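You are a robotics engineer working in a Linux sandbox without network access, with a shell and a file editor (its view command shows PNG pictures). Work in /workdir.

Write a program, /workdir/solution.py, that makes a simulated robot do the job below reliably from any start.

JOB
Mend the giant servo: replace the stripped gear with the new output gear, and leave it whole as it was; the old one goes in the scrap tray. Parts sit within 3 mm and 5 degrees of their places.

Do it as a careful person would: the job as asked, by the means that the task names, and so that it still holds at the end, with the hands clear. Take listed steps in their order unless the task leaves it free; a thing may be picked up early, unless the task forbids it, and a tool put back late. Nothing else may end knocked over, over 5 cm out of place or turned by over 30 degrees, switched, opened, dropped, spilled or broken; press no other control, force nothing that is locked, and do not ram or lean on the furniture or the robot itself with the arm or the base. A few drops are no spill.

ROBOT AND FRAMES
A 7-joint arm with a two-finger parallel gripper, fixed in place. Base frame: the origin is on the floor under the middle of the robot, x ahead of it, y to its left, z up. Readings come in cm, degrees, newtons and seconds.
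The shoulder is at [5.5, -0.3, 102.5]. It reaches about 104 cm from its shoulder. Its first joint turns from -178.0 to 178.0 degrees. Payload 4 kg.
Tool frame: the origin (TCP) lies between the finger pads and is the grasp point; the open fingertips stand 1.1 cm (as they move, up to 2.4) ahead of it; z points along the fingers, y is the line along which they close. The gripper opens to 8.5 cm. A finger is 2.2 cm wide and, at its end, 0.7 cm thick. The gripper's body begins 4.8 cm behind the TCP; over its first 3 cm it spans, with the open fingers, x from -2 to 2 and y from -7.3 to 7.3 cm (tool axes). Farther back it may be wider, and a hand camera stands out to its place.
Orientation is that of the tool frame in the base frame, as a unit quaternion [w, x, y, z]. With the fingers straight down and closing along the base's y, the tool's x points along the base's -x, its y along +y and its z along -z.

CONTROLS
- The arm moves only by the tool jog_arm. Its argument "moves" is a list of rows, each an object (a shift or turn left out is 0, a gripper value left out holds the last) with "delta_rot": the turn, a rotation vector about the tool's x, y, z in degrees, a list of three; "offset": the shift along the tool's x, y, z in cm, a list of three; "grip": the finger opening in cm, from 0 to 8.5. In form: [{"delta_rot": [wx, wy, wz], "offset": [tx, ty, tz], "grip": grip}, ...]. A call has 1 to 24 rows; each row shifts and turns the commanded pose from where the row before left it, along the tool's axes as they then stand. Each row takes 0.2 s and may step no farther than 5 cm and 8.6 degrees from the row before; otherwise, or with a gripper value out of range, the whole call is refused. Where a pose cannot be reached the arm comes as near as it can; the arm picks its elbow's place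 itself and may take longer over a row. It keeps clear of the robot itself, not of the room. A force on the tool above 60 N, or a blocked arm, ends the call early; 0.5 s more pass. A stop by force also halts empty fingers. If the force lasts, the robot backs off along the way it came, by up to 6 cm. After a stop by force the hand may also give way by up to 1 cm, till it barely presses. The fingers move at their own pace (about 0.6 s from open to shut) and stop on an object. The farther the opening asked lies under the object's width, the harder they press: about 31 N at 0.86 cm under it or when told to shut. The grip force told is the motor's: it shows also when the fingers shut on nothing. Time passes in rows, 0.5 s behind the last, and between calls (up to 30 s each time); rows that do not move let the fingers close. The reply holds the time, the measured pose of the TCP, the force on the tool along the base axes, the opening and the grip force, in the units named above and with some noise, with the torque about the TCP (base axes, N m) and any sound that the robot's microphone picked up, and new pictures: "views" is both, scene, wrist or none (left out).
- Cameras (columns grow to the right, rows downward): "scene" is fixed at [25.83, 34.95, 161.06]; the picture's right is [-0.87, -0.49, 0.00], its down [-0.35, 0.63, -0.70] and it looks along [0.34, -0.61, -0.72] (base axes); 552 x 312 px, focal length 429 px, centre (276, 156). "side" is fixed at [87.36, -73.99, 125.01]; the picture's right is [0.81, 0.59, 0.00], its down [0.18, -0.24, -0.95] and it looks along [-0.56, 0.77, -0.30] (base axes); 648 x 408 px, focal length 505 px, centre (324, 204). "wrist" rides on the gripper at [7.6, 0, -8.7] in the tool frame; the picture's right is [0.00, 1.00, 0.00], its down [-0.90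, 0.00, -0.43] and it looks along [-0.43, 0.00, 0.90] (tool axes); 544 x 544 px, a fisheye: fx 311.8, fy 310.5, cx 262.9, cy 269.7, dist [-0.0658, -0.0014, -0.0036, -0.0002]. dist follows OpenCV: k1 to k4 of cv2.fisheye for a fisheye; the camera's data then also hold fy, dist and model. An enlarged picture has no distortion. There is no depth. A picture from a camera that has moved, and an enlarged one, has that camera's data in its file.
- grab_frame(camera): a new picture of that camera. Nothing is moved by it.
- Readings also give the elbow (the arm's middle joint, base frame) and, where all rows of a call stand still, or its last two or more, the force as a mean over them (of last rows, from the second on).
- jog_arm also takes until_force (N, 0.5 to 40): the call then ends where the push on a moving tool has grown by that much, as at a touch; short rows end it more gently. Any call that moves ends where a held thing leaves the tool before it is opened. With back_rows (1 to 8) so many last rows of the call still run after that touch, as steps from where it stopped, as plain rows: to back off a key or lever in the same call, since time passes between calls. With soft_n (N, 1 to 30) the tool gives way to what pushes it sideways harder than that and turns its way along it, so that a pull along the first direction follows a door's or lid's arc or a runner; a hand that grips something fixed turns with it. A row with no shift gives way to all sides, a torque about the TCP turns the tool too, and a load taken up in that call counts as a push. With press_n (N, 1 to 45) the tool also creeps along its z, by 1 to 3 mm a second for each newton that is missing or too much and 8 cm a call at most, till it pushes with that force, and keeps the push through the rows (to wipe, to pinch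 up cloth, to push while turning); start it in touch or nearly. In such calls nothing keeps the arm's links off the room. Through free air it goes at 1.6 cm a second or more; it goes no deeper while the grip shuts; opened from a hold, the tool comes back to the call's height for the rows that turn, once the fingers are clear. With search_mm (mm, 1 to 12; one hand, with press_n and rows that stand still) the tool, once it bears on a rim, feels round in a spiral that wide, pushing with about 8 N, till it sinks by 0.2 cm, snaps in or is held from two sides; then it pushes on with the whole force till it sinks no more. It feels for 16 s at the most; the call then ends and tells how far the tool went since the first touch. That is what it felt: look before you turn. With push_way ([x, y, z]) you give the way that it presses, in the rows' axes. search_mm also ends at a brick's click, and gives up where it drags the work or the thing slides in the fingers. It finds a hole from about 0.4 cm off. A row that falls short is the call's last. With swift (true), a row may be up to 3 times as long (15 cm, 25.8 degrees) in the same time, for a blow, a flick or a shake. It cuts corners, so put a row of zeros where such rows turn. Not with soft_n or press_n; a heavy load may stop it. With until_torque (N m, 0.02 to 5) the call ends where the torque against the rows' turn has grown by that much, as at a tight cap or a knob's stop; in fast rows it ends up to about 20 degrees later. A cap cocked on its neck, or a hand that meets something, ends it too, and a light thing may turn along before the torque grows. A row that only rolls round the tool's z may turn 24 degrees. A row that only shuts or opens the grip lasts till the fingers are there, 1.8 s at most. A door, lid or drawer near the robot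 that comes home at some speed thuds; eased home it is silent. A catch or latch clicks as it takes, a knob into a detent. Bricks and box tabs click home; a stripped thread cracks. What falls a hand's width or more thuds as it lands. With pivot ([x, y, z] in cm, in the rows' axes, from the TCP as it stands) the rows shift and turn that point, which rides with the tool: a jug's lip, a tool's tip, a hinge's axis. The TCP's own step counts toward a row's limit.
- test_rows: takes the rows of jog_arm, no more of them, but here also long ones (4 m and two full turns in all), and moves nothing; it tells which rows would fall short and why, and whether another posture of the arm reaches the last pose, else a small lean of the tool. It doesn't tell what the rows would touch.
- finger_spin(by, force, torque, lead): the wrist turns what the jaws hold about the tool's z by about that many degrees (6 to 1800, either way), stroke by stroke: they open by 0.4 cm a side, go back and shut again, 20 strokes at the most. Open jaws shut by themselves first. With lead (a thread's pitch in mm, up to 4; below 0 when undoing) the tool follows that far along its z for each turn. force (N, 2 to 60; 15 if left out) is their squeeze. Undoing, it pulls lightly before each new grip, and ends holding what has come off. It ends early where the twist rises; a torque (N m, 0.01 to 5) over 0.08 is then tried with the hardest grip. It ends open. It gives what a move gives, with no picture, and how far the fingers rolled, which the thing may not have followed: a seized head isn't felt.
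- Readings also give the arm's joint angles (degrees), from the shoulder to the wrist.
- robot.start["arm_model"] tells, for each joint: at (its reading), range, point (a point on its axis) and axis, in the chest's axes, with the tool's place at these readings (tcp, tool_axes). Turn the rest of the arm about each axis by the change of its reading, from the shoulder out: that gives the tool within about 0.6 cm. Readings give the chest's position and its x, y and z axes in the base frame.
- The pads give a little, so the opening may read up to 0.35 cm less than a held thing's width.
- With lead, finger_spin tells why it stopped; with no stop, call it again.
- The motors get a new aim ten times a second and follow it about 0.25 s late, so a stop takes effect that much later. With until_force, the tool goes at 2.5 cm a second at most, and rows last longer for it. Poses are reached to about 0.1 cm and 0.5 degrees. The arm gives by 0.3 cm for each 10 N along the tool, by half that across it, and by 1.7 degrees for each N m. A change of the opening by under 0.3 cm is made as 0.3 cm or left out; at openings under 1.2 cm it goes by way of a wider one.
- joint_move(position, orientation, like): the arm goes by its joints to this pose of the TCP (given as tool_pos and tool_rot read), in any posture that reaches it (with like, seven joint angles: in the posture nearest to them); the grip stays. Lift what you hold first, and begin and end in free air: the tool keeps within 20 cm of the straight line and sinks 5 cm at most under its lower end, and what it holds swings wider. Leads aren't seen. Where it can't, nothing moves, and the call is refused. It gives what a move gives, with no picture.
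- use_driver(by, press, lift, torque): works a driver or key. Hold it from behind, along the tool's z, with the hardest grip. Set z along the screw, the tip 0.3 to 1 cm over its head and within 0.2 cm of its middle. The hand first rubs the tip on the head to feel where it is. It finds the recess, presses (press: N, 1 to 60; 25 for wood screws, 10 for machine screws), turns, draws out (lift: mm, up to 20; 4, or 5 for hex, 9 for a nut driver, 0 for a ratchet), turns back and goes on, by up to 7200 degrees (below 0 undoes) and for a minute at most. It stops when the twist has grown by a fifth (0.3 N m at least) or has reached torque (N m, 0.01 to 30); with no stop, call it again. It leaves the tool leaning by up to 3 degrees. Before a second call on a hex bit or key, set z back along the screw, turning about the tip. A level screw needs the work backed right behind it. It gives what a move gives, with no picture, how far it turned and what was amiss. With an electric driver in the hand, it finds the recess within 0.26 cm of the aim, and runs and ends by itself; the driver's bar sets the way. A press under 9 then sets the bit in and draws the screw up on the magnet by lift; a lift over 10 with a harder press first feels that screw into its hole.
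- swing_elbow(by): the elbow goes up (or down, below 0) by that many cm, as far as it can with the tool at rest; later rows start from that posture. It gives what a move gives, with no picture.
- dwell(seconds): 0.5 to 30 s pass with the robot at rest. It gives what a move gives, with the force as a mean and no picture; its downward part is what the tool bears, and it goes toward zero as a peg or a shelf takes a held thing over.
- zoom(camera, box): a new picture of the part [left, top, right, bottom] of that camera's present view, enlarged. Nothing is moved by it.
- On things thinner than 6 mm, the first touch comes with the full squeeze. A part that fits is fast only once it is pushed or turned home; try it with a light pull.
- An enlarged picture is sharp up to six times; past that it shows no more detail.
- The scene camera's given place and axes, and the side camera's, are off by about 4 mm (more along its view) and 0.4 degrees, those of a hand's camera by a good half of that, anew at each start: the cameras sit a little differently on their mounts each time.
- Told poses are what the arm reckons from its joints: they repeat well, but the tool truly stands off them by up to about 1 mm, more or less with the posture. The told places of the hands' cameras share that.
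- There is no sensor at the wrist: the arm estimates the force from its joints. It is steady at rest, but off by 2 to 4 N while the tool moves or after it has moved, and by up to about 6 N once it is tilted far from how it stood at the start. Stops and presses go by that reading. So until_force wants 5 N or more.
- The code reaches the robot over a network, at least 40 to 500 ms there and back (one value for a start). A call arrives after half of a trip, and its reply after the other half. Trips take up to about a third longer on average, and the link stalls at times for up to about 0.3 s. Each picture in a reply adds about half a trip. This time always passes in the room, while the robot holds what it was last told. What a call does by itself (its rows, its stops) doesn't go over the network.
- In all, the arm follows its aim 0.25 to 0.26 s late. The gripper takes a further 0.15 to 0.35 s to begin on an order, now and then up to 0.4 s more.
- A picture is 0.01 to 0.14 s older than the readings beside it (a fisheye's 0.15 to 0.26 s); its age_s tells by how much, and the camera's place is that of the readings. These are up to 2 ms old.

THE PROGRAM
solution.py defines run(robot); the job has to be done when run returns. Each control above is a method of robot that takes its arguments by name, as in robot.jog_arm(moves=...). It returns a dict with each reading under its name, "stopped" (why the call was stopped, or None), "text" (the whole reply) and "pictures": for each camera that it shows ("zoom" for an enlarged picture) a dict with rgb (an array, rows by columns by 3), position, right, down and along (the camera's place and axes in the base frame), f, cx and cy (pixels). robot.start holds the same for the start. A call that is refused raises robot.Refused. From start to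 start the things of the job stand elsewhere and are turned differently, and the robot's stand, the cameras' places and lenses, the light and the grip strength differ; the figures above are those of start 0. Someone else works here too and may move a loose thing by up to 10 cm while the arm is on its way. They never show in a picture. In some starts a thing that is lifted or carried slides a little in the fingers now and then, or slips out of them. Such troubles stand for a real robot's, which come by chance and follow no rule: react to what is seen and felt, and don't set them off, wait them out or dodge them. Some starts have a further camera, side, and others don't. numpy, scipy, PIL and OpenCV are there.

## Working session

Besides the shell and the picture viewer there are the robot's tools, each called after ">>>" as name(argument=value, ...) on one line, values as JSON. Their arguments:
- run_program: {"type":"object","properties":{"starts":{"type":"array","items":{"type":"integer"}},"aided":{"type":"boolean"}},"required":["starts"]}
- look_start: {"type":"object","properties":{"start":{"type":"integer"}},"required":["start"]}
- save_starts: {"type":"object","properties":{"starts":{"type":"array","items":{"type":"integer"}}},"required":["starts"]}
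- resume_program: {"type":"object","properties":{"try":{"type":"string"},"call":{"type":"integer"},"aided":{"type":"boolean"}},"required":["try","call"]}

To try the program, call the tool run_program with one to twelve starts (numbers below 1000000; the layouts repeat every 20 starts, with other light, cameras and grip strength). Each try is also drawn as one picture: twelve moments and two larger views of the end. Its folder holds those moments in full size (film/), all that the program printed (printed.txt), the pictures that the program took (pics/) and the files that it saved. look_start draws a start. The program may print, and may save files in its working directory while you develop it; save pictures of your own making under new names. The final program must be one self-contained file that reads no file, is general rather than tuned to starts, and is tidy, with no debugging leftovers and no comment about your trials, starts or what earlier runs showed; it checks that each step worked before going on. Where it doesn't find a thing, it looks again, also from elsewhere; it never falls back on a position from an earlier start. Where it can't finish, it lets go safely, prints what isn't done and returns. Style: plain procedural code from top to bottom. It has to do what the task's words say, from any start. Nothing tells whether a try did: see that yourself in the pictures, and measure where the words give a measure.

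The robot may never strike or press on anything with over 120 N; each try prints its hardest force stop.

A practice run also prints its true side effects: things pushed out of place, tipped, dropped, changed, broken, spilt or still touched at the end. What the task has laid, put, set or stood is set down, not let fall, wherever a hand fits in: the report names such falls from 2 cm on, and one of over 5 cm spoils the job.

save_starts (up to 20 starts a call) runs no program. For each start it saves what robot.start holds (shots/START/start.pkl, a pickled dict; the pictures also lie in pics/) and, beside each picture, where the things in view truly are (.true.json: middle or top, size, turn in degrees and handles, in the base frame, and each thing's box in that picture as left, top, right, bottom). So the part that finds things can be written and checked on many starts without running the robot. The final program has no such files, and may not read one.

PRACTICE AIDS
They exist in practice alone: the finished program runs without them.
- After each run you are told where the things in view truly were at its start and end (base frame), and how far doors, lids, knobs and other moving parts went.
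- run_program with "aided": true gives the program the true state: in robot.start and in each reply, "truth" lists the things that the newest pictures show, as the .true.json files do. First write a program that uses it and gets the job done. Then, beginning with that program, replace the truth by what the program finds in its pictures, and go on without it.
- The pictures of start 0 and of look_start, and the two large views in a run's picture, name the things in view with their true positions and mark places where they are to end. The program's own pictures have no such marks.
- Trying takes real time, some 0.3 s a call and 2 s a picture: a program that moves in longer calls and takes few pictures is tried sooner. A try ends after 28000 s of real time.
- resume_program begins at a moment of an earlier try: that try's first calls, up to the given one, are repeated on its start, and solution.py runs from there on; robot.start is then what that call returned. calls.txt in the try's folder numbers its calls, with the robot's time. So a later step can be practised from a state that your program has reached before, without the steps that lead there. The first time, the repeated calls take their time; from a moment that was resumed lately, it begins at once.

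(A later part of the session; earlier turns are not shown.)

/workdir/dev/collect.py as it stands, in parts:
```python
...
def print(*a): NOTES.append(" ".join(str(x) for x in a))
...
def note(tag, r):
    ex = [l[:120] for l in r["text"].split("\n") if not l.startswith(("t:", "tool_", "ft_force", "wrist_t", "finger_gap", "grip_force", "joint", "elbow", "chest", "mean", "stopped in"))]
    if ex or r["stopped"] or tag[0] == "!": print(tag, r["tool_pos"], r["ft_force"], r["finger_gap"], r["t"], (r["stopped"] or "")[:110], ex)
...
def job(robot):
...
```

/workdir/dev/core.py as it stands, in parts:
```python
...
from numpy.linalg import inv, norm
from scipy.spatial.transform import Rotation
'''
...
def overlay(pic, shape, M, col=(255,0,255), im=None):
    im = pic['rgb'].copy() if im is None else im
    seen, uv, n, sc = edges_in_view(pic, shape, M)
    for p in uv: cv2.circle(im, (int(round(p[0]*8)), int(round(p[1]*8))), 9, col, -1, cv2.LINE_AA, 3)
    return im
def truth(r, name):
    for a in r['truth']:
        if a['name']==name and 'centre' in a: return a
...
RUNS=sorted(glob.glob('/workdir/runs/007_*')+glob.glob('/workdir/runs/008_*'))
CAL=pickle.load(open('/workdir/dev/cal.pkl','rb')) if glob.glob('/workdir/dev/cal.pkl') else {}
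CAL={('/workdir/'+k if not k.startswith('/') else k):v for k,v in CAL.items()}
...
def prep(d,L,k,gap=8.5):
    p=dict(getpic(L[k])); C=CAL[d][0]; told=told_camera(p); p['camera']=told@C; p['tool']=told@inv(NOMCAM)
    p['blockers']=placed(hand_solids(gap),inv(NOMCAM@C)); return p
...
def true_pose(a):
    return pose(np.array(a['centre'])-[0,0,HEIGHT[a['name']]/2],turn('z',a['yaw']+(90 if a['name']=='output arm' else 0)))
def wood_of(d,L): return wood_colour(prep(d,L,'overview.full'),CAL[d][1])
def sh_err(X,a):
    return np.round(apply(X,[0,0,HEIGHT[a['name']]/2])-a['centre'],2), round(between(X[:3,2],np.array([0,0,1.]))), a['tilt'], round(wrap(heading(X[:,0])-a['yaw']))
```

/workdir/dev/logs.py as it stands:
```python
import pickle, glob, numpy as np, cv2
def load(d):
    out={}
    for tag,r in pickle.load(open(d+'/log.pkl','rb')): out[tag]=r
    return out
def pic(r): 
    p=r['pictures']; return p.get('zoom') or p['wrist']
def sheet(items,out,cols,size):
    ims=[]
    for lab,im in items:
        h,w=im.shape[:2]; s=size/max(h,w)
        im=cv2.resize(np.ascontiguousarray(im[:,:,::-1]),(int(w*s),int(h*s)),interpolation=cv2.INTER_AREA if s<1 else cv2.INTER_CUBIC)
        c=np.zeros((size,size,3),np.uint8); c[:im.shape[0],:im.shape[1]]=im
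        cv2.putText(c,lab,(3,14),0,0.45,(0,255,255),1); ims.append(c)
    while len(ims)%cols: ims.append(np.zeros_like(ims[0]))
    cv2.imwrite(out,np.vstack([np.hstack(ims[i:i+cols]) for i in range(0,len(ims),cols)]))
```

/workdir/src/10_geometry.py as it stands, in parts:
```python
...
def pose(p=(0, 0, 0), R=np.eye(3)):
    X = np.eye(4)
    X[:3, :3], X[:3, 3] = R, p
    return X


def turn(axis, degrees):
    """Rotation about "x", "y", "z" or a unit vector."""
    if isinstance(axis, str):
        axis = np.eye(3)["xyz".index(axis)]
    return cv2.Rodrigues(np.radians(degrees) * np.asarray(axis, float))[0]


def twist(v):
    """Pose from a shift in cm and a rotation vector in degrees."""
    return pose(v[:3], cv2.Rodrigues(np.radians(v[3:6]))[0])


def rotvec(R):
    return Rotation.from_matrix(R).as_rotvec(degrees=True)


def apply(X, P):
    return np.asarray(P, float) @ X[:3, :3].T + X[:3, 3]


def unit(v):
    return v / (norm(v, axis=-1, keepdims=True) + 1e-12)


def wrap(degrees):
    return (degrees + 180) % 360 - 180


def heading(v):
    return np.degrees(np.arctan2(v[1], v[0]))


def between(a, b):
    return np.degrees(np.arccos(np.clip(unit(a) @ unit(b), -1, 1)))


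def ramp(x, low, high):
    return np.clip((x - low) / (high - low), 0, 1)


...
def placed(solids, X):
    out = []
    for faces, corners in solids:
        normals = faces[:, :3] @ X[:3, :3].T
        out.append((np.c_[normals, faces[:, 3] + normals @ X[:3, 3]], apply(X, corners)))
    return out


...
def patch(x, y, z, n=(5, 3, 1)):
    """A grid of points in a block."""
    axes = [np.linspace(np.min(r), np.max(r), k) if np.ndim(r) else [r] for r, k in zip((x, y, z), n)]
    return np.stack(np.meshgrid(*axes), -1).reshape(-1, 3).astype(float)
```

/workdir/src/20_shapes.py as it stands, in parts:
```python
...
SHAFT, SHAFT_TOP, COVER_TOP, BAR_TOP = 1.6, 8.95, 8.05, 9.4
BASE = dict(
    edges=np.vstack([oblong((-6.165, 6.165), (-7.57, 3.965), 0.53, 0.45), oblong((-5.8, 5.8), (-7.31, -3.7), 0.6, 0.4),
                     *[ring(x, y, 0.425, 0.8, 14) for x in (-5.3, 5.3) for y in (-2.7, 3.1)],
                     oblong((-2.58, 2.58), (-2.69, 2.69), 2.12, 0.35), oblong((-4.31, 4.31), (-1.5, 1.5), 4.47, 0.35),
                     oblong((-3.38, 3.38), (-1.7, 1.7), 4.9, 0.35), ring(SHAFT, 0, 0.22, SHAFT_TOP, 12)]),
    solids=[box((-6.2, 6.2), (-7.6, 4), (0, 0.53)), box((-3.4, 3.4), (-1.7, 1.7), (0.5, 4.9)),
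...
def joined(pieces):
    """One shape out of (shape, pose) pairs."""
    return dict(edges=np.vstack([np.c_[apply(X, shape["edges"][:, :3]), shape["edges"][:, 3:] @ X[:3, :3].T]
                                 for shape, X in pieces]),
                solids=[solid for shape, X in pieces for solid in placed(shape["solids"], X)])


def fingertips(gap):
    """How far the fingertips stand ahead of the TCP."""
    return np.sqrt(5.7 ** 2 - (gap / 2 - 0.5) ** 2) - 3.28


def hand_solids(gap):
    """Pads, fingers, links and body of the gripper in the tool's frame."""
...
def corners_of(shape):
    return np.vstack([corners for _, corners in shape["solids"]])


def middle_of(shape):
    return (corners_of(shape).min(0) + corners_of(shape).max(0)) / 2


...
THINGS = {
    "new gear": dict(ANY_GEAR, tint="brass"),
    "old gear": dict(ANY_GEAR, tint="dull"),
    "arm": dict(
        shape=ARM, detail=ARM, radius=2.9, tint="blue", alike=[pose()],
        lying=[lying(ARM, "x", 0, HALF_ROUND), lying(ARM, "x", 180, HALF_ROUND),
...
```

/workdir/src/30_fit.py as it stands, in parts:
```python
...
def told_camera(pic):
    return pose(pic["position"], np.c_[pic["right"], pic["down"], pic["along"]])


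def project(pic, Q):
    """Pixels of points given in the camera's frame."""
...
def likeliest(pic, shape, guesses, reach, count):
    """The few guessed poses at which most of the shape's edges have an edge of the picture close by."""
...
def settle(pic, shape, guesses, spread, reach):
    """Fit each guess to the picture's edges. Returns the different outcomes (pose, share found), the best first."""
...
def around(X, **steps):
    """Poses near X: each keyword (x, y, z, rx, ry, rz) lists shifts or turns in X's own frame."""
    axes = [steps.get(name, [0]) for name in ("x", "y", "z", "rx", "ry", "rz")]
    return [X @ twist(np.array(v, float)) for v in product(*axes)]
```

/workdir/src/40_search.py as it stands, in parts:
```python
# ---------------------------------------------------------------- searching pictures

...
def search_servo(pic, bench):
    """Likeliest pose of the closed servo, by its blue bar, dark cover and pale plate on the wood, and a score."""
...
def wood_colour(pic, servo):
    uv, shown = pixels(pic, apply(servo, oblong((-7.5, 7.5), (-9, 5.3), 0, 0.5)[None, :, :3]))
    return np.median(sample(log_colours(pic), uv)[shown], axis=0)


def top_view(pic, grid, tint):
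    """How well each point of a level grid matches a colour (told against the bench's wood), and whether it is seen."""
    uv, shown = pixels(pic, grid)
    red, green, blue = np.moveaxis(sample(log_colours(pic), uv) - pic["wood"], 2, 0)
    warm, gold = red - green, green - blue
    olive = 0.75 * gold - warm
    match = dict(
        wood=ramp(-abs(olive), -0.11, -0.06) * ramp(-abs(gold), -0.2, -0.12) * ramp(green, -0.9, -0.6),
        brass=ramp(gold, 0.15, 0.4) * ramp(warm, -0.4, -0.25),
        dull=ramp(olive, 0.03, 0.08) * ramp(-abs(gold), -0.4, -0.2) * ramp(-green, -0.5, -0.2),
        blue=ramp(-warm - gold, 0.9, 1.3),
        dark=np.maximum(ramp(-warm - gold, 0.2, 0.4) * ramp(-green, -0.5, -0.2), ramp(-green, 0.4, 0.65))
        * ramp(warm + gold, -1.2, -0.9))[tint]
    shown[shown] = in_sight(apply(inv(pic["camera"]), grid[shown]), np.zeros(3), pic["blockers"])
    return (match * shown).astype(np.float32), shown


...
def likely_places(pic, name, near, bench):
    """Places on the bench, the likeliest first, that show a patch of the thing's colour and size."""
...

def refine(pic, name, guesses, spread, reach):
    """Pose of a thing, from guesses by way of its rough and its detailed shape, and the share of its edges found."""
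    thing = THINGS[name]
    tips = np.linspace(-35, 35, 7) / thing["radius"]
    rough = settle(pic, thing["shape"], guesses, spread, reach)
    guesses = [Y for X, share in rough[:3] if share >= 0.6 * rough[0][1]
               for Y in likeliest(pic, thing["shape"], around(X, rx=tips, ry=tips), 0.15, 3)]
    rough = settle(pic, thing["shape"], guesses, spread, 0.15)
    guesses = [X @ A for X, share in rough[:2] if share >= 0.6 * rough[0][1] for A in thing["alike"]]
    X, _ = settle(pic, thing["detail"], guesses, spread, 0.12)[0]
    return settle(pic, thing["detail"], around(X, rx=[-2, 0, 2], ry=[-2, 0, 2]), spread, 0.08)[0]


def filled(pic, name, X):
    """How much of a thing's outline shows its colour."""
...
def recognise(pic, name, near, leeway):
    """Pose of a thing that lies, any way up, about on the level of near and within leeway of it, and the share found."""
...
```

View /workdir/dev/s.png

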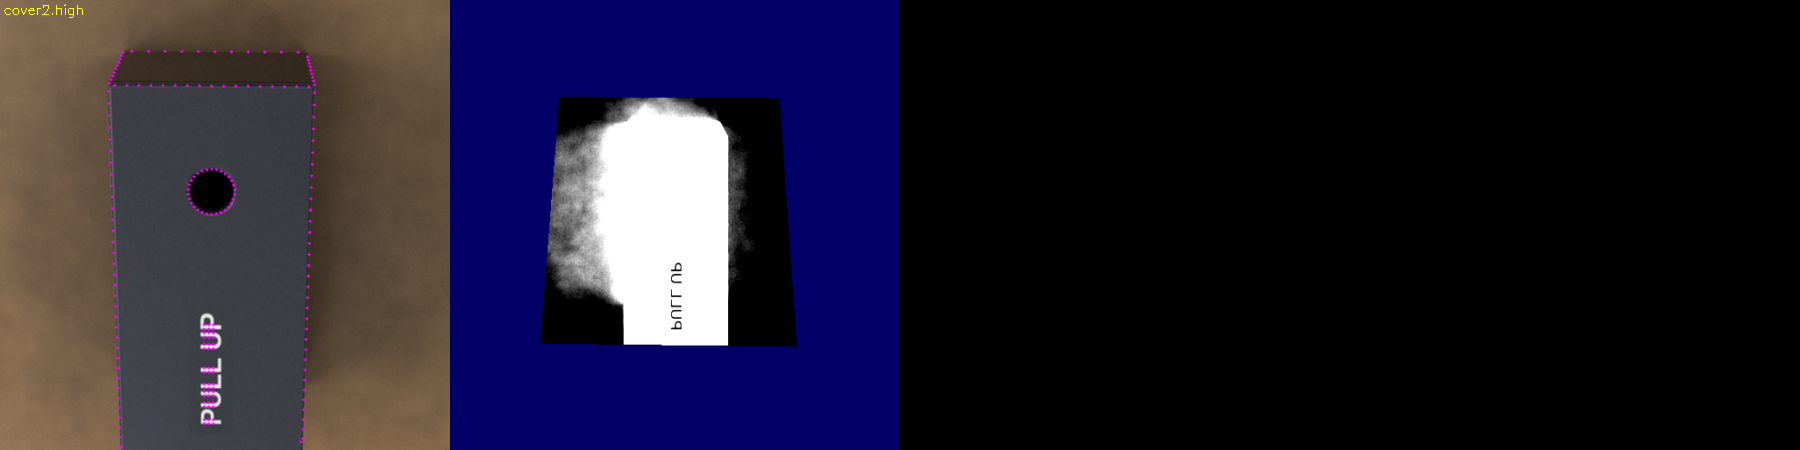

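```bash
cd /workdir && python - <<'E'
s=open('src/40_search.py').read()
s=s.replace("ramp(-green, 0.4, 0.65))","0.55 * ramp(-green, 0.4, 0.7))")
s+='''

def in_fingers(pic, name, X, tool):
    """Pose of a held thing that may have slid or swung between the pads since it was at X, and the share found."""
    thing, spread = THINGS[name], [0.3, 0.3, 0.3, 4, 4, 4]
    spins = [X @ A for A in thing["alike"] if A[2, 2] > 0.9 and A[0, 0] > 0.9]
    best = settle(pic, thing["detail"], spins, spread, 0.15)[0]
    if best[1] > 0.72:
        return best
    pads = tool @ pose([0, 0, 2])
    slides = around(pads, x=np.arange(-1.25, 1.3, 0.25), z=np.arange(-0.75, 1.3, 0.25), ry=range(-24, 25, 6))
    guesses = likeliest(pic, thing["shape"], [S @ inv(pads) @ X for S in slides], 0.15, 12)
    return max(best, refine(pic, name, guesses, spread, 0.2), key=lambda fit: fit[1])
'''
open('src/40_search.py','w').write(s)
E
cat > dev/t3.py <<'E'
import sys; sys.path.insert(0,'dev')
from core import *
rng=np.random.default_rng(0); its=[]
for d in RUNS:
    L=load(d); w=wood_of(d,L); S=CAL[d][1]; print(d[-10:])
    for k,n,tn,g in (('arm.gripped','arm','output arm',1.4),('arm.lifted','arm','output arm',1.4),('arm2.over','arm','output arm',1.4),('cover.gripped','cover','gear cover',3.4),('cover2.over','cover','gear cover',3.4),('old.gripped','old gear','stripped gear',1.4),('old.lifted','old gear','stripped gear',1.4),('new.lifted','new gear','output gear',1.35),('new.over','new gear','output gear',1.35)):
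        if k not in L: continue
        a=truth(L[k],tn)
        if not a: continue
        p=prep(d,L,k,g); p['wood']=w; T=true_pose(a); out=''
        for amp in (0.05,1):
            pads=p['tool']@pose([0,0,2]); G=pads@twist(amp*np.array([rng.uniform(-.9,.9),0,rng.uniform(-.6,.3),0,rng.uniform(-15,15),0]))@inv(pads)@T
            t0=time.time(); X,q=in_fingers(p,n,G,p['tool']); e=sh_err(X,a)
            out+=f" | {q:.2f} {e[0]} {e[1]}/{e[2]} {time.time()-t0:.1f}s"
        print('  ',k.ljust(13),out)
        if q<.7: its.append((d[-7:]+k,overlay(p,THINGS[n]['detail'],inv(p['camera'])@X)))
sheet(its[:12],'dev/s.png',4,450)
E
time python dev/t3.py
```

```text
007_start1
   arm.gripped    | 0.78 [-0.02 -0.04 -0.04] 2/0 0.1s | 0.81 [-0.04 -0.04 -0.06] 2/0 2.6s
   arm.lifted     | 0.79 [-0.06 -0.04 -0.06] 1/0 0.0s | 0.77 [-0.06 -0.02 -0.06] 1/0 2.4s
   arm2.over      | 0.84 [-0.   -0.02 -0.06] 1/0 0.0s | 0.87 [-0.02 -0.02 -0.08] 1/0 2.4s
   cover.gripped  | 0.68 [ 0.03 -0.04  0.08] 0/0 2.7s | 0.67 [ 0.06 -0.05  0.08] 0/0 2.9s
   cover2.over    | 0.75 [-0.   -0.07  0.01] 0/0 0.0s | 0.74 [-0.01 -0.07  0.01] 0/0 2.3s
   old.gripped    | 0.61 [ 0.02 -0.04  0.05] 1/1 3.3s | 0.61 [ 0.02 -0.04  0.05] 1/1 3.6s
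   old.lifted     | 0.70 [ 0.05 -0.06  0.1 ] 1/1 3.7s | 0.70 [ 0.05 -0.06  0.1 ] 1/1 3.5s
   new.lifted     | 0.83 [ 0.05 -0.04  0.05] 1/1 0.1s | 0.81 [ 0.05 -0.04  0.05] 1/1 3.6s
   new.over       | 0.80 [ 0.06 -0.07 -0.01] 1/1 0.2s | 0.81 [ 0.06 -0.07 -0.01] 1/1 3.3s
007_start4
   arm.gripped    | 0.83 [0.   0.02 0.07] 1/0 0.0s | 0.86 [-0.09  0.04 -0.06] 2/0 2.7s
   arm.lifted     | 0.87 [-0.02  0.05 -0.01] 2/0 0.0s | 0.88 [-0.02  0.06 -0.01] 2/0 2.3s
   arm2.over      | 0.82 [-0.07  0.06 -0.03] 1/2 0.0s | 0.90 [-0.07  0.03 -0.03] 2/2 2.2s
   cover.gripped  | 0.66 [-0.02  0.02  0.03] 0/0 2.1s | 0.67 [-0.02  0.02  0.03] 0/0 2.0s
   cover2.over    | 0.65 [-0.01  0.03 -0.01] 0/0 2.2s | 0.64 [-0.01  0.04  0.  ] 1/0 2.2s
   old.gripped    | 0.60 [-0.05 -0.    0.02] 0/0 3.4s | 0.60 [-0.05 -0.    0.02] 0/0 3.7s
   old.lifted     | 0.69 [0.02 0.04 0.05] 1/0 3.2s | 0.69 [0.02 0.04 0.05] 1/0 3.1s
   new.lifted     | 0.85 [-0.06  0.06 -0.02] 15/15 3.6s | 0.85 [-0.06  0.06 -0.02] 15/15 3.4s
08_start14
   arm.gripped    | 0.72 [-0.04 -0.03  0.06] 1/0 0.0s | 0.74 [-0.01 -0.03  0.11] 1/0 2.6s
   arm.lifted     | 0.68 [-0.04 -0.07 -0.04] 0/0 2.6s | 0.67 [-0.04 -0.07 -0.04] 0/0 2.2s
   arm2.over      | 0.74 [-0.03  0.02  0.01] 1/1 0.0s | 0.76 [-0.03  0.02  0.  ] 1/1 2.2s
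   cover.gripped  | 0.65 [-0.06 -0.06  0.04] 0/0 2.0s | 0.64 [-0.03 -0.06  0.04] 0/0 1.9s
   cover2.over    | 0.72 [ 0.03 -0.02  0.04] 0/0 1.9s | 0.71 [ 0.03 -0.02  0.04] 0/0 1.9s
   old.gripped    | 0.61 [-0.06 -0.05  0.  ] 1/1 2.9s | 0.59 [-0.06 -0.04 -0.01] 1/1 2.9s
   old.lifted     | 0.76 [-0.05 -0.01 -0.03] 1/1 0.1s | 0.76 [-0.05 -0.01 -0.03] 1/1 3.7s
   new.lifted     | 0.79 [-0.02 -0.04  0.03] 0/1 0.2s | 0.79 [-0.03 -0.04  0.01] 0/1 3.6s
   new.over       | 0.81 [ 0.01 -0.08 -0.01] 0/1 0.1s | 0.81 [-0.   -0.07 -0.04] 1/1 0.1s
08_start16
   arm.gripped    | 0.73 [-0.01 -0.01  0.07] 1/0 0.0s | 0.76 [-0.   -0.02  0.08] 2/0 2.7s
   arm.lifted     | 0.70 [-0.04  0.04  0.02] 0/0 2.8s | 0.71 [-0.04  0.04  0.02] 0/0 2.8s
   cover.gripped  | 0.65 [-0.02  0.01  0.06] 1/0 2.5s | 0.67 [-0.03 -0.03  0.08] 0/0 2.4s
   old.gripped    | 0.63 [-0.06 -0.05  0.08] 1/1 3.7s | 0.63 [-0.06 -0.04  0.08] 1/1 3.3s
   old.lifted     | 0.73 [ 0.01 -0.03  0.02] 1/1 3.0s | 0.72 [ 0.01 -0.03  0.03] 1/1 3.1s
   new.lifted     | 0.89 [-0.02  0.05  0.04] 0/0 0.1s | 0.89 [-0.02  0.05  0.04] 0/0 0.1s
   new.over       | 0.85 [-0.04 -0.01  0.02] 0/0 0.1s | 0.85 [-0.04 -0.01  0.02] 0/0 3.4s
08_start18
   arm.gripped    | 0.71 [ 0.05 -0.04 -0.  ] 1/0 2.2s | 0.71 [ 0.05 -0.04 -0.  ] 1/0 2.3s
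   arm.lifted     | 0.61 [-0.04  0.03 -0.01] 0/0 2.5s | 0.61 [-0.04  0.03 -0.  ] 0/0 2.6s
   arm2.over      | 0.75 [-0.   -0.    0.04] 1/0 0.0s | 0.76 [-0.    0.    0.04] 1/0 2.3s
   cover.gripped  | 0.69 [ 0.01 -0.    0.02] 0/0 2.0s | 0.62 [-0.   -0.02 -0.03] 1/0 2.2s
   cover2.over    | 0.77 [-0.04 -0.01  0.06] 0/0 0.0s | 0.78 [-0.04 -0.01  0.06] 0/0 2.2s
   old.gripped    | 0.65 [ 0.01 -0.01  0.01] 1/1 3.0s | 0.65 [ 0.01 -0.01  0.01] 1/1 3.6s
   old.lifted     | 0.75 [-0.02  0.02 -0.01] 1/1 0.2s | 0.75 [-0.02  0.02 -0.01] 1/1 3.8s
   new.lifted     | 0.90 [ 0.05  0.06 -0.  ] 16/16 3.4s | 0.90 [ 0.05  0.06 -0.  ] 16/16 3.6s
   new.over       | 0.87 [-0.02  0.03  0.04] 1/1 0.2s | 0.87 [-0.02  0.03  0.04] 1/1 3.6s
08_start19
   arm.gripped    | 0.74 [-0.04 -0.13  0.13] 1/0 2.6s | 0.74 [-0.04 -0.13  0.13] 1/0 2.4s
   arm.lifted     | 0.67 [-0.02 -0.07  0.04] 1/0 2.9s | 0.67 [-0.02 -0.07  0.04] 1/0 3.1s
   cover.gripped  | 0.74 [-0.07  0.03  0.  ] 1/0 1.9s | 0.74 [-0.07  0.03  0.  ] 1/0 1.7s
   old.gripped    | 0.61 [-0.1  -0.02  0.04] 0/0 2.8s | 0.32 [-0.07  0.61  0.32] 3/0 3.4s
   old.lifted     | 0.74 [-0.07 -0.06  0.04] 0/0 0.2s | 0.75 [-0.07 -0.06  0.04] 0/0 3.2s
   new.lifted     | 0.06 [-0.09  6.83  1.08] 138/0 2.0s | 0.00 [0.29 2.92 0.78] 31/0 1.5s
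   new.over       | 0.27 [-0.27 -6.71 -7.43] 37/0 1.6s | 0.12 [-0.15 -1.88 -5.8 ] 39/0 1.6s
008_start2
   arm.gripped    | 0.74 [0.06 0.04 0.1 ] 2/0 0.0s | 0.75 [0.06 0.03 0.1 ] 2/0 2.7s
   arm.lifted     | 0.71 [0.02 0.07 0.06] 2/0 2.7s | 0.71 [0.02 0.07 0.06] 2/0 2.6s
   cover.gripped  | 0.67 [0.01 0.01 0.06] 0/0 2.6s | 0.66 [0.01 0.01 0.06] 0/0 2.8s
   cover2.over    | 0.74 [0.01 0.09 0.03] 0/0 2.7s | 0.74 [0.01 0.09 0.03] 0/0 2.4s
   old.gripped    | 0.66 [0.02 0.03 0.03] 0/0 3.7s | 0.65 [0.02 0.03 0.02] 0/0 3.7s
   old.lifted     | 0.78 [0.02 0.08 0.05] 0/0 0.1s | 0.78 [0.02 0.08 0.05] 0/0 3.4s
   new.lifted     | 0.90 [-0.    0.1  -0.04] 0/0 0.1s | 0.90 [-0.    0.1  -0.04] 0/0 2.6s
   new.over       | 0.89 [ 0.03  0.06 -0.01] 0/0 0.1s | 0.89 [ 0.03  0.06 -0.01] 0/0 3.0s
008_start3
   arm.gripped    | 0.76 [0.02 0.05 0.14] 1/0 0.0s | 0.76 [0.02 0.05 0.15] 1/0 2.4s
   arm.lifted     | 0.67 [-0.06  0.12  0.01] 3/2 2.7s | 0.67 [-0.06  0.12  0.01] 3/2 2.5s
   arm2.over      | 0.78 [0.05 0.02 0.1 ] 3/3 2.5s | 0.78 [0.05 0.02 0.1 ] 3/3 2.5s
   cover.gripped  | 0.70 [-0.06  0.1   0.01] 1/0 2.0s | 0.70 [-0.06  0.1   0.01] 1/0 2.3s
   cover2.over    | 0.78 [-0.07  0.09  0.02] 0/0 2.8s | 0.78 [-0.07  0.09  0.02] 0/0 2.5s
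   old.gripped    | 0.65 [-0.04  0.06  0.03] 0/0 3.7s | 0.65 [-0.04  0.06  0.02] 0/0 3.7s
   old.lifted     | 0.77 [-0.04  0.03  0.04] 0/0 0.2s | 0.77 [-0.04  0.03  0.04] 0/0 4.0s
   new.lifted     | 0.84 [-0.06  0.07 -0.02] 0/0 0.2s | 0.84 [-0.06  0.07 -0.02] 0/0 0.1s
   new.over       | 0.83 [0.   0.12 0.02] 0/0 0.2s | 0.83 [0.   0.12 0.02] 0/0 3.9s
008_start7
   arm.gripped    | 0.72 [0.01 0.04 0.11] 0/0 2.9s | 0.78 [0.01 0.03 0.12] 1/0 2.5s
   arm.lifted     | 0.63 [ 0.01  0.05 -0.08] 1/0 2.5s | 0.64 [ 0.01  0.05 -0.08] 0/0 2.8s
   cover.gripped  | 0.64 [-0.03 -0.    0.04] 1/0 2.2s | 0.64 [-0.03 -0.    0.04] 1/0 2.4s
008_start9
   arm.gripped    | 0.71 [-0.06 -0.09  0.1 ] 1/0 2.1s | 0.72 [-0.06 -0.09  0.11] 1/0 2.0s
   arm.lifted     | 0.72 [-0.12 -0.11 -0.01] 2/0 2.4s | 0.72 [-0.12 -0.11 -0.01] 2/0 2.6s
   arm2.over      | 0.77 [-0.08 -0.11  0.11] 2/0 2.6s | 0.77 [-0.08 -0.11  0.11] 2/0 2.7s
   cover.gripped  | 0.66 [-0.04 -0.02  0.03] 1/0 2.6s | 0.66 [-0.04 -0.02  0.03] 1/0 2.3s
   cover2.over    | 0.67 [-0.08 -0.06 -0.05] 0/0 2.6s | 0.67 [-0.08 -0.06 -0.05] 0/0 2.6s
   old.gripped    | 0.62 [-0.1  -0.04  0.04] 0/0 3.7s | 0.39 [-0.06 -0.11 -0.05] 162/0 3.7s
   old.lifted     | 0.75 [-0.02 -0.08  0.03] 0/0 0.1s | 0.75 [-0.02 -0.08  0.03] 0/0 4.0s
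   new.lifted     | 0.87 [-0.09 -0.05 -0.05] 0/0 0.1s | 0.87 [-0.09 -0.05 -0.05] 0/0 2.9s
   new.over       | 0.84 [ 0.01 -0.03  0.05] 0/0 0.1s | 0.84 [ 0.01 -0.03  0.05] 0/0 3.1s
real	5m38.088s
user	5m32.887s
sys	0m0.707s
```

View /workdir/dev/s.png

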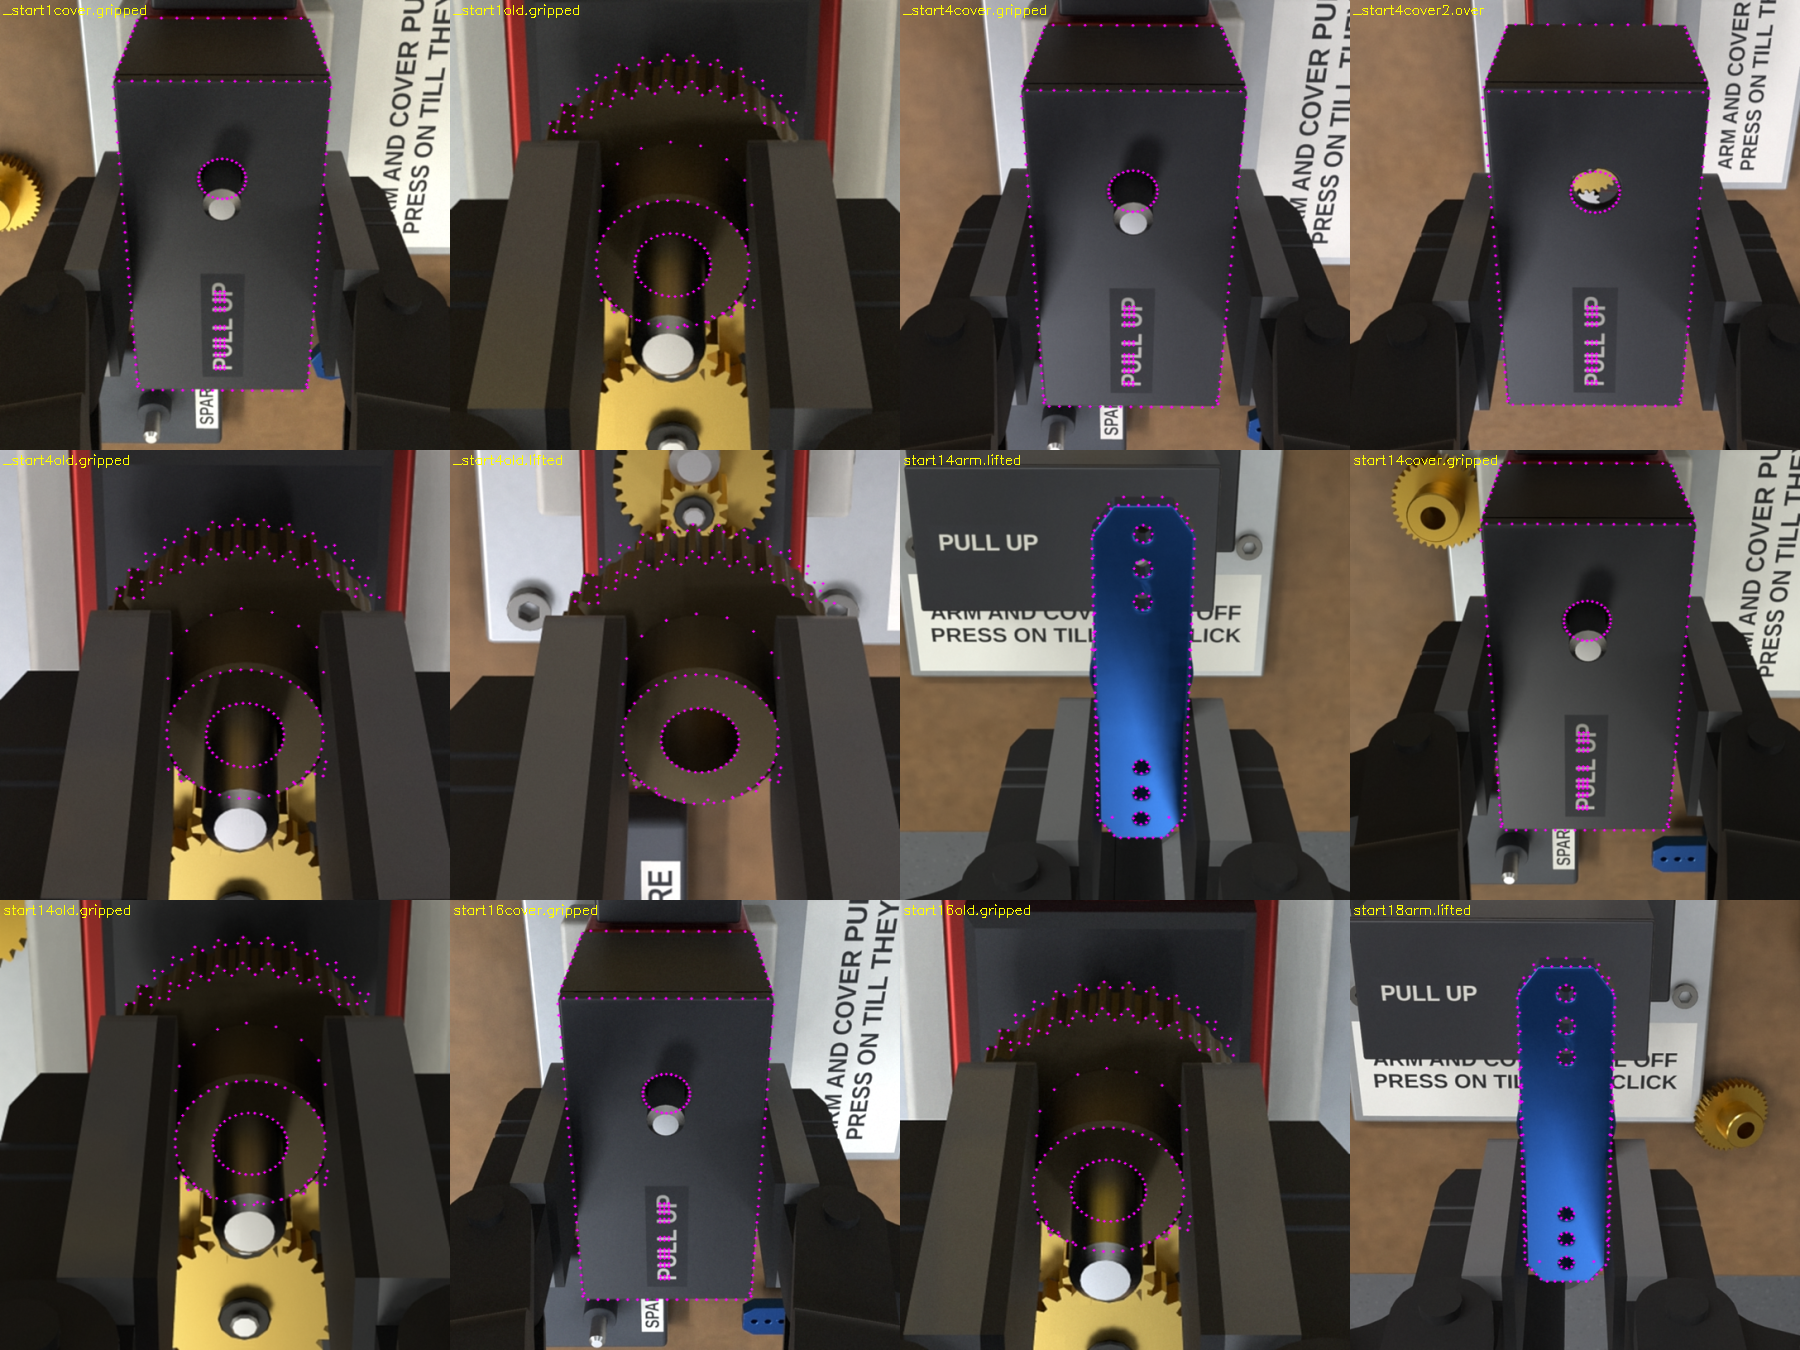

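```bash
cd /workdir && cat > src/00_head.py <<'E'
"""Mend the giant servo: take off its arm and cover, scrap the stripped gear, fit the new one and close it again.

Lengths are in cm and angles in degrees. A pose is a 4 x 4 matrix, in the base frame unless said otherwise.
"""
from itertools import product

import cv2
import numpy as np
from numpy.linalg import inv, norm
from scipy.spatial.transform import Rotation
E
cat > src/50_motion.py <<'E'
# ---------------------------------------------------------------- moving the arm

DOWN = np.diag([1.0, -1.0, -1.0])
UP = np.array([0.0, 0.0, 1.0])
STILL = {"offset": [0, 0, 0]}
TRAVEL_HEIGHT = 15.0


def tool_pose(job):
    w, x, y, z = job["reading"]["tool_rot"]
    return pose(job["reading"]["tool_pos"], Rotation.from_quat([x, y, z, w]).as_matrix())


def raised(X, height):
    return pose(height * UP) @ X


def backed(T, distance):
    return T @ pose([0, 0, -distance])


def bearing(job, point):
    return heading(point - job["shoulder"])


def wrist_turn(job, T):
    """About what the last joint reads at this pose of the tool."""
    return wrap(heading(T[:3, 1]) + 90 - bearing(job, T[:3, 3]))


def within_reach(job, T):
    upper, fore, hand = job["links"]
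    wrist = backed(T, hand)[:3, 3] - job["shoulder"]
    d = norm(wrist)
    if not 32 < d < upper + fore - 1.2:
        return False
    sag = np.degrees(np.arccos((d * d + fore * fore - upper * upper) / (2 * d * fore)))
    return between(turn(unit(np.cross(UP, wrist)), sag) @ wrist, T[:3, 2]) < 113


def aimed(job, point, R, distance=0.0):
    """The tool pointing at a point from a distance, turned as R but leaning outward as far as reach demands."""
    axis = unit(np.cross(point - job["shoulder"], UP))
    for lean in range(0, 60, 2):
        T = backed(pose(point, turn(axis, lean) @ R), distance)
        if within_reach(job, T):
            return T
    return backed(pose(point, R), distance)


def jog(job, rows, **options):
    """Run rows, note what they did to the held thing, and tell whether they ran to their end."""
    for first in range(0, len(rows), 24):
        reply = job["reading"] = job["robot"].jog_arm(moves=rows[first:first + 24], **options)
        job["clicked"] |= any(line.startswith("heard") and ("snap" in line or "click" in line)
                              for line in reply["text"].splitlines())
        if job["held"] and (reply["finger_gap"] < 0.6 or "left the tool" in (reply["stopped"] or "")):
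            job["lost"].add(job["held"])
            job["at"][job["held"]] = tool_pose(job) @ job["in_hand"]
            job["held"] = None
            return False
        if reply["stopped"]:
            return False
    return True


def move(job, T, step=4.0, **options):
    """Go straight to a pose, turning the way round that keeps the last joint in its range."""
    P = tool_pose(job)
    joint = job["reading"]["joint angles"][6]
    swing = (wrap(bearing(job, T[:3, 3]) - bearing(job, P[:3, 3]))
             + wrist_turn(job, T) - joint - wrap(wrist_turn(job, P) - joint))
    tilt = rotvec((turn("z", swing) @ P[:3, :3]).T @ T[:3, :3])
    shift = T[:3, 3] - P[:3, 3]
    n = int(max(1, np.ceil(norm(shift) / step), np.ceil((abs(swing) + norm(tilt)) / 7)))
    turns = [turn("z", swing * i / n) @ P[:3, :3] @ twist(np.r_[0, 0, 0, tilt * i / n])[:3, :3] for i in range(n + 1)]
    rows = [{"offset": (A.T @ shift / n).tolist(), "delta_rot": rotvec(A.T @ B).tolist()} for A, B in zip(turns, turns[1:])]
    return jog(job, rows + [STILL] * 2, **options)


def touch(job, T):
    """Go slowly toward a pose and tell whether something was met on the way."""
    return not move(job, T, 0.22, until_force=6)


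def set_fingers(job, opening):
    jog(job, [{"grip": float(opening)}, STILL])


def travel(job, T):
    """Go to a pose by way of a height that clears the things on the bench."""
    P, level, step = tool_pose(job), job["bench"] + TRAVEL_HEIGHT, 2.5 if job["held"] else 4.0
    stops = []
    if norm((T - P)[:2, 3]) > 1.5 or norm(rotvec(P[:3, :3].T @ T[:3, :3])) > 12:
        stops = [aimed(job, np.r_[X[:2, 3], level], X[:3, :3]) for X in (P, T) if X[2, 3] < level - 0.5]
    return all(move(job, X, step) for X in stops + [T])
E
cat > src/60_looking.py <<'E'
# ---------------------------------------------------------------- looking with the hand's camera

def servo_shape(job, omit=None):
    """The servo with the parts that are on it, in its own frame."""
    return joined([(BASE, pose())] + [(THINGS[name]["shape"], job["seats"][name]) for name in job["mounted"] - {omit}])


def look(job, point=None, half=0.0, at=None):
    """A picture of what lies within half of a point, or the whole view, for measuring the thing named by at."""
    tool = tool_pose(job)
    if point is None:
        pic = dict(job["robot"].grab_frame(camera="wrist")["pictures"]["wrist"])
    else:
        Q = apply(inv(tool @ job["mount"] @ job["camera_fix"]), point)
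        size = np.array(job["lens"]["rgb"].shape[1::-1])
        r = np.clip(1.1 * job["lens"]["f"] * np.arctan(half / norm(Q)), 40, size.min() / 2)
        centre = np.clip(project(job["lens"], Q), r, size - r)
        frame = [int(v) for v in (*(centre - r), *(centre + r))]
        pic = dict(job["robot"].zoom(camera="wrist", box=frame)["pictures"]["zoom"])
    solids = placed(hand_solids(job["reading"]["finger_gap"]), tool)
    if job["held"] not in (None, at):
        solids += placed(THINGS[job["held"]]["shape"]["solids"], tool @ job["in_hand"])
    if at != "servo":
        solids += placed(servo_shape(job, at)["solids"], job["servo"])
    pic["camera"], pic["wood"] = told_camera(pic) @ job["camera_fix"], job["wood"]
    pic["blockers"] = placed(solids, inv(pic["camera"]))
    return pic


def map_bench(job, pic):
    """Note where the picture shows bare bench and where it shows anything else."""
    wood, shown = top_view(pic, job["grid"], "wood")
    job["clutter"][shown] = wood[shown] < 0.5


def level_at(job, point):
    """The spot under a point on the bench or on the servo's plate."""
    x, y, _ = apply(inv(job["servo"]), point)
    return np.r_[point[:2], job["bench"] + (0.6 if abs(x) < 6.2 and -7.6 < y < 4 else 0)]


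def examine(job, name, X, leeway=2.5):
    """Look closely for a thing that should be at X. Notes and returns its pose, or returns None."""
    thing = THINGS[name]
    middle = apply(X, middle_of(thing["shape"]))
    pic = look(job, middle, thing["radius"] + leeway, name)
    Y, share = settle(pic, thing["detail"], spins(name, X), [0.3, 0.3, 0.3, 3, 3, 3], 0.2)[0]
    if share < 0.75:
        foot = np.r_[middle[:2], apply(X, corners_of(thing["shape"]))[:, 2].min()]
        Y, share = max((Y, share), recognise(pic, name, foot, leeway), key=lambda fit: fit[1])
    if share < 0.45 or filled(pic, name, Y) < 0.5:
        return None
    if name == "arm" and Y[:3, 0] @ job["at"]["arm"][:3, 0] < 0:
        Y = Y @ pose(R=turn("z", 180))
    job["at"][name] = Y
    job["lost"].discard(name)
    return Y


def overview(job, point, turned=0, distance=30):
    """A pose from which the hand's camera sees the bench round a point."""
    return aimed(job, point, turn("z", bearing(job, point) + turned) @ DOWN, distance)


def find(job, name):
    """Search the bench for a thing, from where the hand is and then from all round."""
    near = level_at(job, job["at"].get(name, job["servo"])[:3, 3])
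    views = [None, overview(job, near, 0, 24)]
    views += [overview(job, apply(job["servo"], [x, y, 0]), turned)
              for x, y, turned in ((0, 3, 0), (-14, 0, 80), (0, -8, 0), (14, 0, -80), (0, 10, 0))]
    for view in views:
        if view is not None and not travel(job, view):
            return None
        pic = look(job)
        map_bench(job, pic)
        for place in likely_places(pic, name, near, job["bench"])[:4]:
            X = examine(job, name, pose(level_at(job, place)) @ THINGS[name]["lying"][0][0], 1.5)
            if X is not None:
                return X
    raise RuntimeError(f"the {name} is nowhere to be seen")


def check_servo(job):
    """The servo's pose as the camera sees it from here, which cancels the arm's own small errors."""
    pic = look(job, apply(job["servo"], [0, -1, 3]), 8, "servo")
    X, share = settle(pic, servo_shape(job), [job["servo"]], [0.15, 0.15, 0.1, 0.15, 0.15, 0.3], 0.2)[0]
    return X if share > 0.45 else job["servo"]


def check_grip(job):
    """Measure how the held thing sits in the fingers and tell whether it was seen there."""
    name, tool = job["held"], tool_pose(job)
    thing, X = THINGS[name], tool @ job["in_hand"]
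    X, share = in_fingers(look(job, apply(X, middle_of(thing["shape"])), thing["radius"] + 0.8, name), name, X, tool)
    if share < 0.4:
        return False
    H = inv(tool) @ X
    if name in ("arm", "cover") and abs(H[1, 1]) > 0.99:
        # Flat pads hold flat sides square, which the picture shows less surely than the top face.
        top = pose([0, 0, 2 * middle_of(thing["shape"])[2]])
        H = H @ top @ pose(R=turn("x", np.degrees(np.arctan(H[1, 2] / H[1, 1])))) @ inv(top)
    job["in_hand"] = H
    return True


def sight_servo(job, guess):
    """Look down on a guessed place of the servo; returns the picture and its pose there, or None."""
    travel(job, overview(job, guess[:3, 3]))
    pic = look(job, at="servo")
    X, score = search_servo(pic, job["bench"])
    if score < 0.15:
        return None
    X, share = fit_servo(job, X)[1:]
    return (pic, X) if share > 0.45 else None


def fit_servo(job, X):
    """A close picture of the closed servo, its pose there if it stands within a centimetre of X, and the share found."""
    pic, shape = look(job, apply(X, [0, -1, 4]), 8.5, "servo"), servo_shape(job)
    steps = np.arange(-1.2, 1.3, 0.3)
    guesses = likeliest(pic, shape, around(X, x=steps, y=steps, z=[-0.6, 0, 0.6], rz=[-3, 0, 3]), 0.3, 6)
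    return (pic, *settle(pic, shape, guesses, [0.4, 0.4, 0.6, 0.5, 0.5, 3], 0.3)[0])


def levelled(X):
    return pose(X[:3, 3], turn("z", heading(X[:3, 0])))


def locate_servo(job):
    """Find the servo in the fixed cameras' pictures, or else by looking about, and then from above."""
    found = [search_servo(dict(pic, camera=told_camera(pic)), job["bench"]) for pic in job["robot"].start["pictures"].values()]
    guesses = [X for X, score in sorted(found, key=lambda f: -f[1]) if score > 0.04]
    guesses += [pose([*(job["shoulder"] + turn("z", a) @ [56, 0, 0])[:2], job["bench"]]) for a in (0, -25, -50, 25, 50)]
    for guess in guesses:
        sighted = sight_servo(job, guess)
        if sighted:
            job["servo"] = levelled(sighted[1])
            job["wood"] = sighted[0]["wood"] = wood_colour(sighted[0], job["servo"])
            return
    raise RuntimeError("the servo is nowhere to be seen")


def calibrate(job):
    """Fit the servo's pose and the camera's true seat on the hand to views from three sides and one touch."""
    centre = apply(job["servo"], [0, 0, 4])
    pics, seen = [], []
    for turned in (0, 70, -70):
        travel(job, overview(job, centre, turned, 15))
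        pic, X, share = fit_servo(job, job["servo"])
        if share > 0.45:
            pics.append(pic)
            seen.append(inv(pic["camera"]) @ X)
    if len(pics) < 2:
        raise RuntimeError("the servo could not be measured")
    marks = patch((-4, 4), (-3, 3), (1, 9), (2, 2, 2))
    spread = np.array([0.4, 0.4, 0.4, 0.3, 0.3, 0.3, 2, 2, 2, 0.1, 0.1, 3])

    def misfit(x):
        views = [inv(pic["camera"] @ twist(x[:6])) @ job["servo"] @ twist(x[6:]) for pic in pics]
        return np.r_[np.ravel([apply(A, marks) - apply(B, marks) for A, B in zip(views, seen)]) / 0.1, x / spread]

    x = least_squares(misfit, np.zeros(12)).x
    servo = levelled(job["servo"] @ twist(x[6:]))
    set_fingers(job, 0)
    contact = servo @ pose([-2, 0, COVER_TOP + fingertips(0)], DOWN)
    contact[:3, :3] = tool_pose(job)[:3, :3] if tool_pose(job)[2, 2] < -0.999 else turn("z", bearing(job, centre)) @ DOWN
    if not (travel(job, raised(contact, 1.8)) and touch(job, raised(contact, -1.5))):
        raise RuntimeError("the servo's cover was not felt where it was seen")
    error = tool_pose(job)[2, 3] - contact[2, 3]
    move(job, raised(tool_pose(job), 3))
    job["servo"], spread[8] = raised(servo, error), 0.01
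    x = least_squares(misfit, np.zeros(12)).x
    job["camera_fix"], job["servo"] = twist(x[:6]), levelled(job["servo"] @ twist(x[6:]))
    job["bench"] = job["servo"][2, 3]
E
sed -i 's/^from scipy.spatial.transform import Rotation/from scipy.optimize import least_squares\nfrom scipy.spatial.transform import Rotation/' src/00_head.py dev/core.py
python - <<'E'
s=open('/workdir/src/40_search.py').read()
s=s.replace('''    spins = [X @ A for A in thing["alike"] if A[2, 2] > 0.9 and A[0, 0] > 0.9]
    best = settle(pic, thing["detail"], spins, spread, 0.15)[0]
    if best[1] > 0.72:''','''    best = settle(pic, thing["detail"], spins(name, X), spread, 0.15)[0]
    if best[1] > 0.7:''')
s=s.replace('''def refine(''','''def spins(name, X):
    """X and, for a gear, the same with its teeth in between."""
    return [X @ A for A in THINGS[name]["alike"] if A[2, 2] > 0.9 and A[0, 0] > 0.9]


def refine(''')
open('/workdir/src/40_search.py','w').write(s)
s=open('/workdir/src/20_shapes.py').read()
s=s.replace("- 3.28","- 3.278")
open('/workdir/src/20_shapes.py','w').write(s)
E
```

```text
(no output)
```

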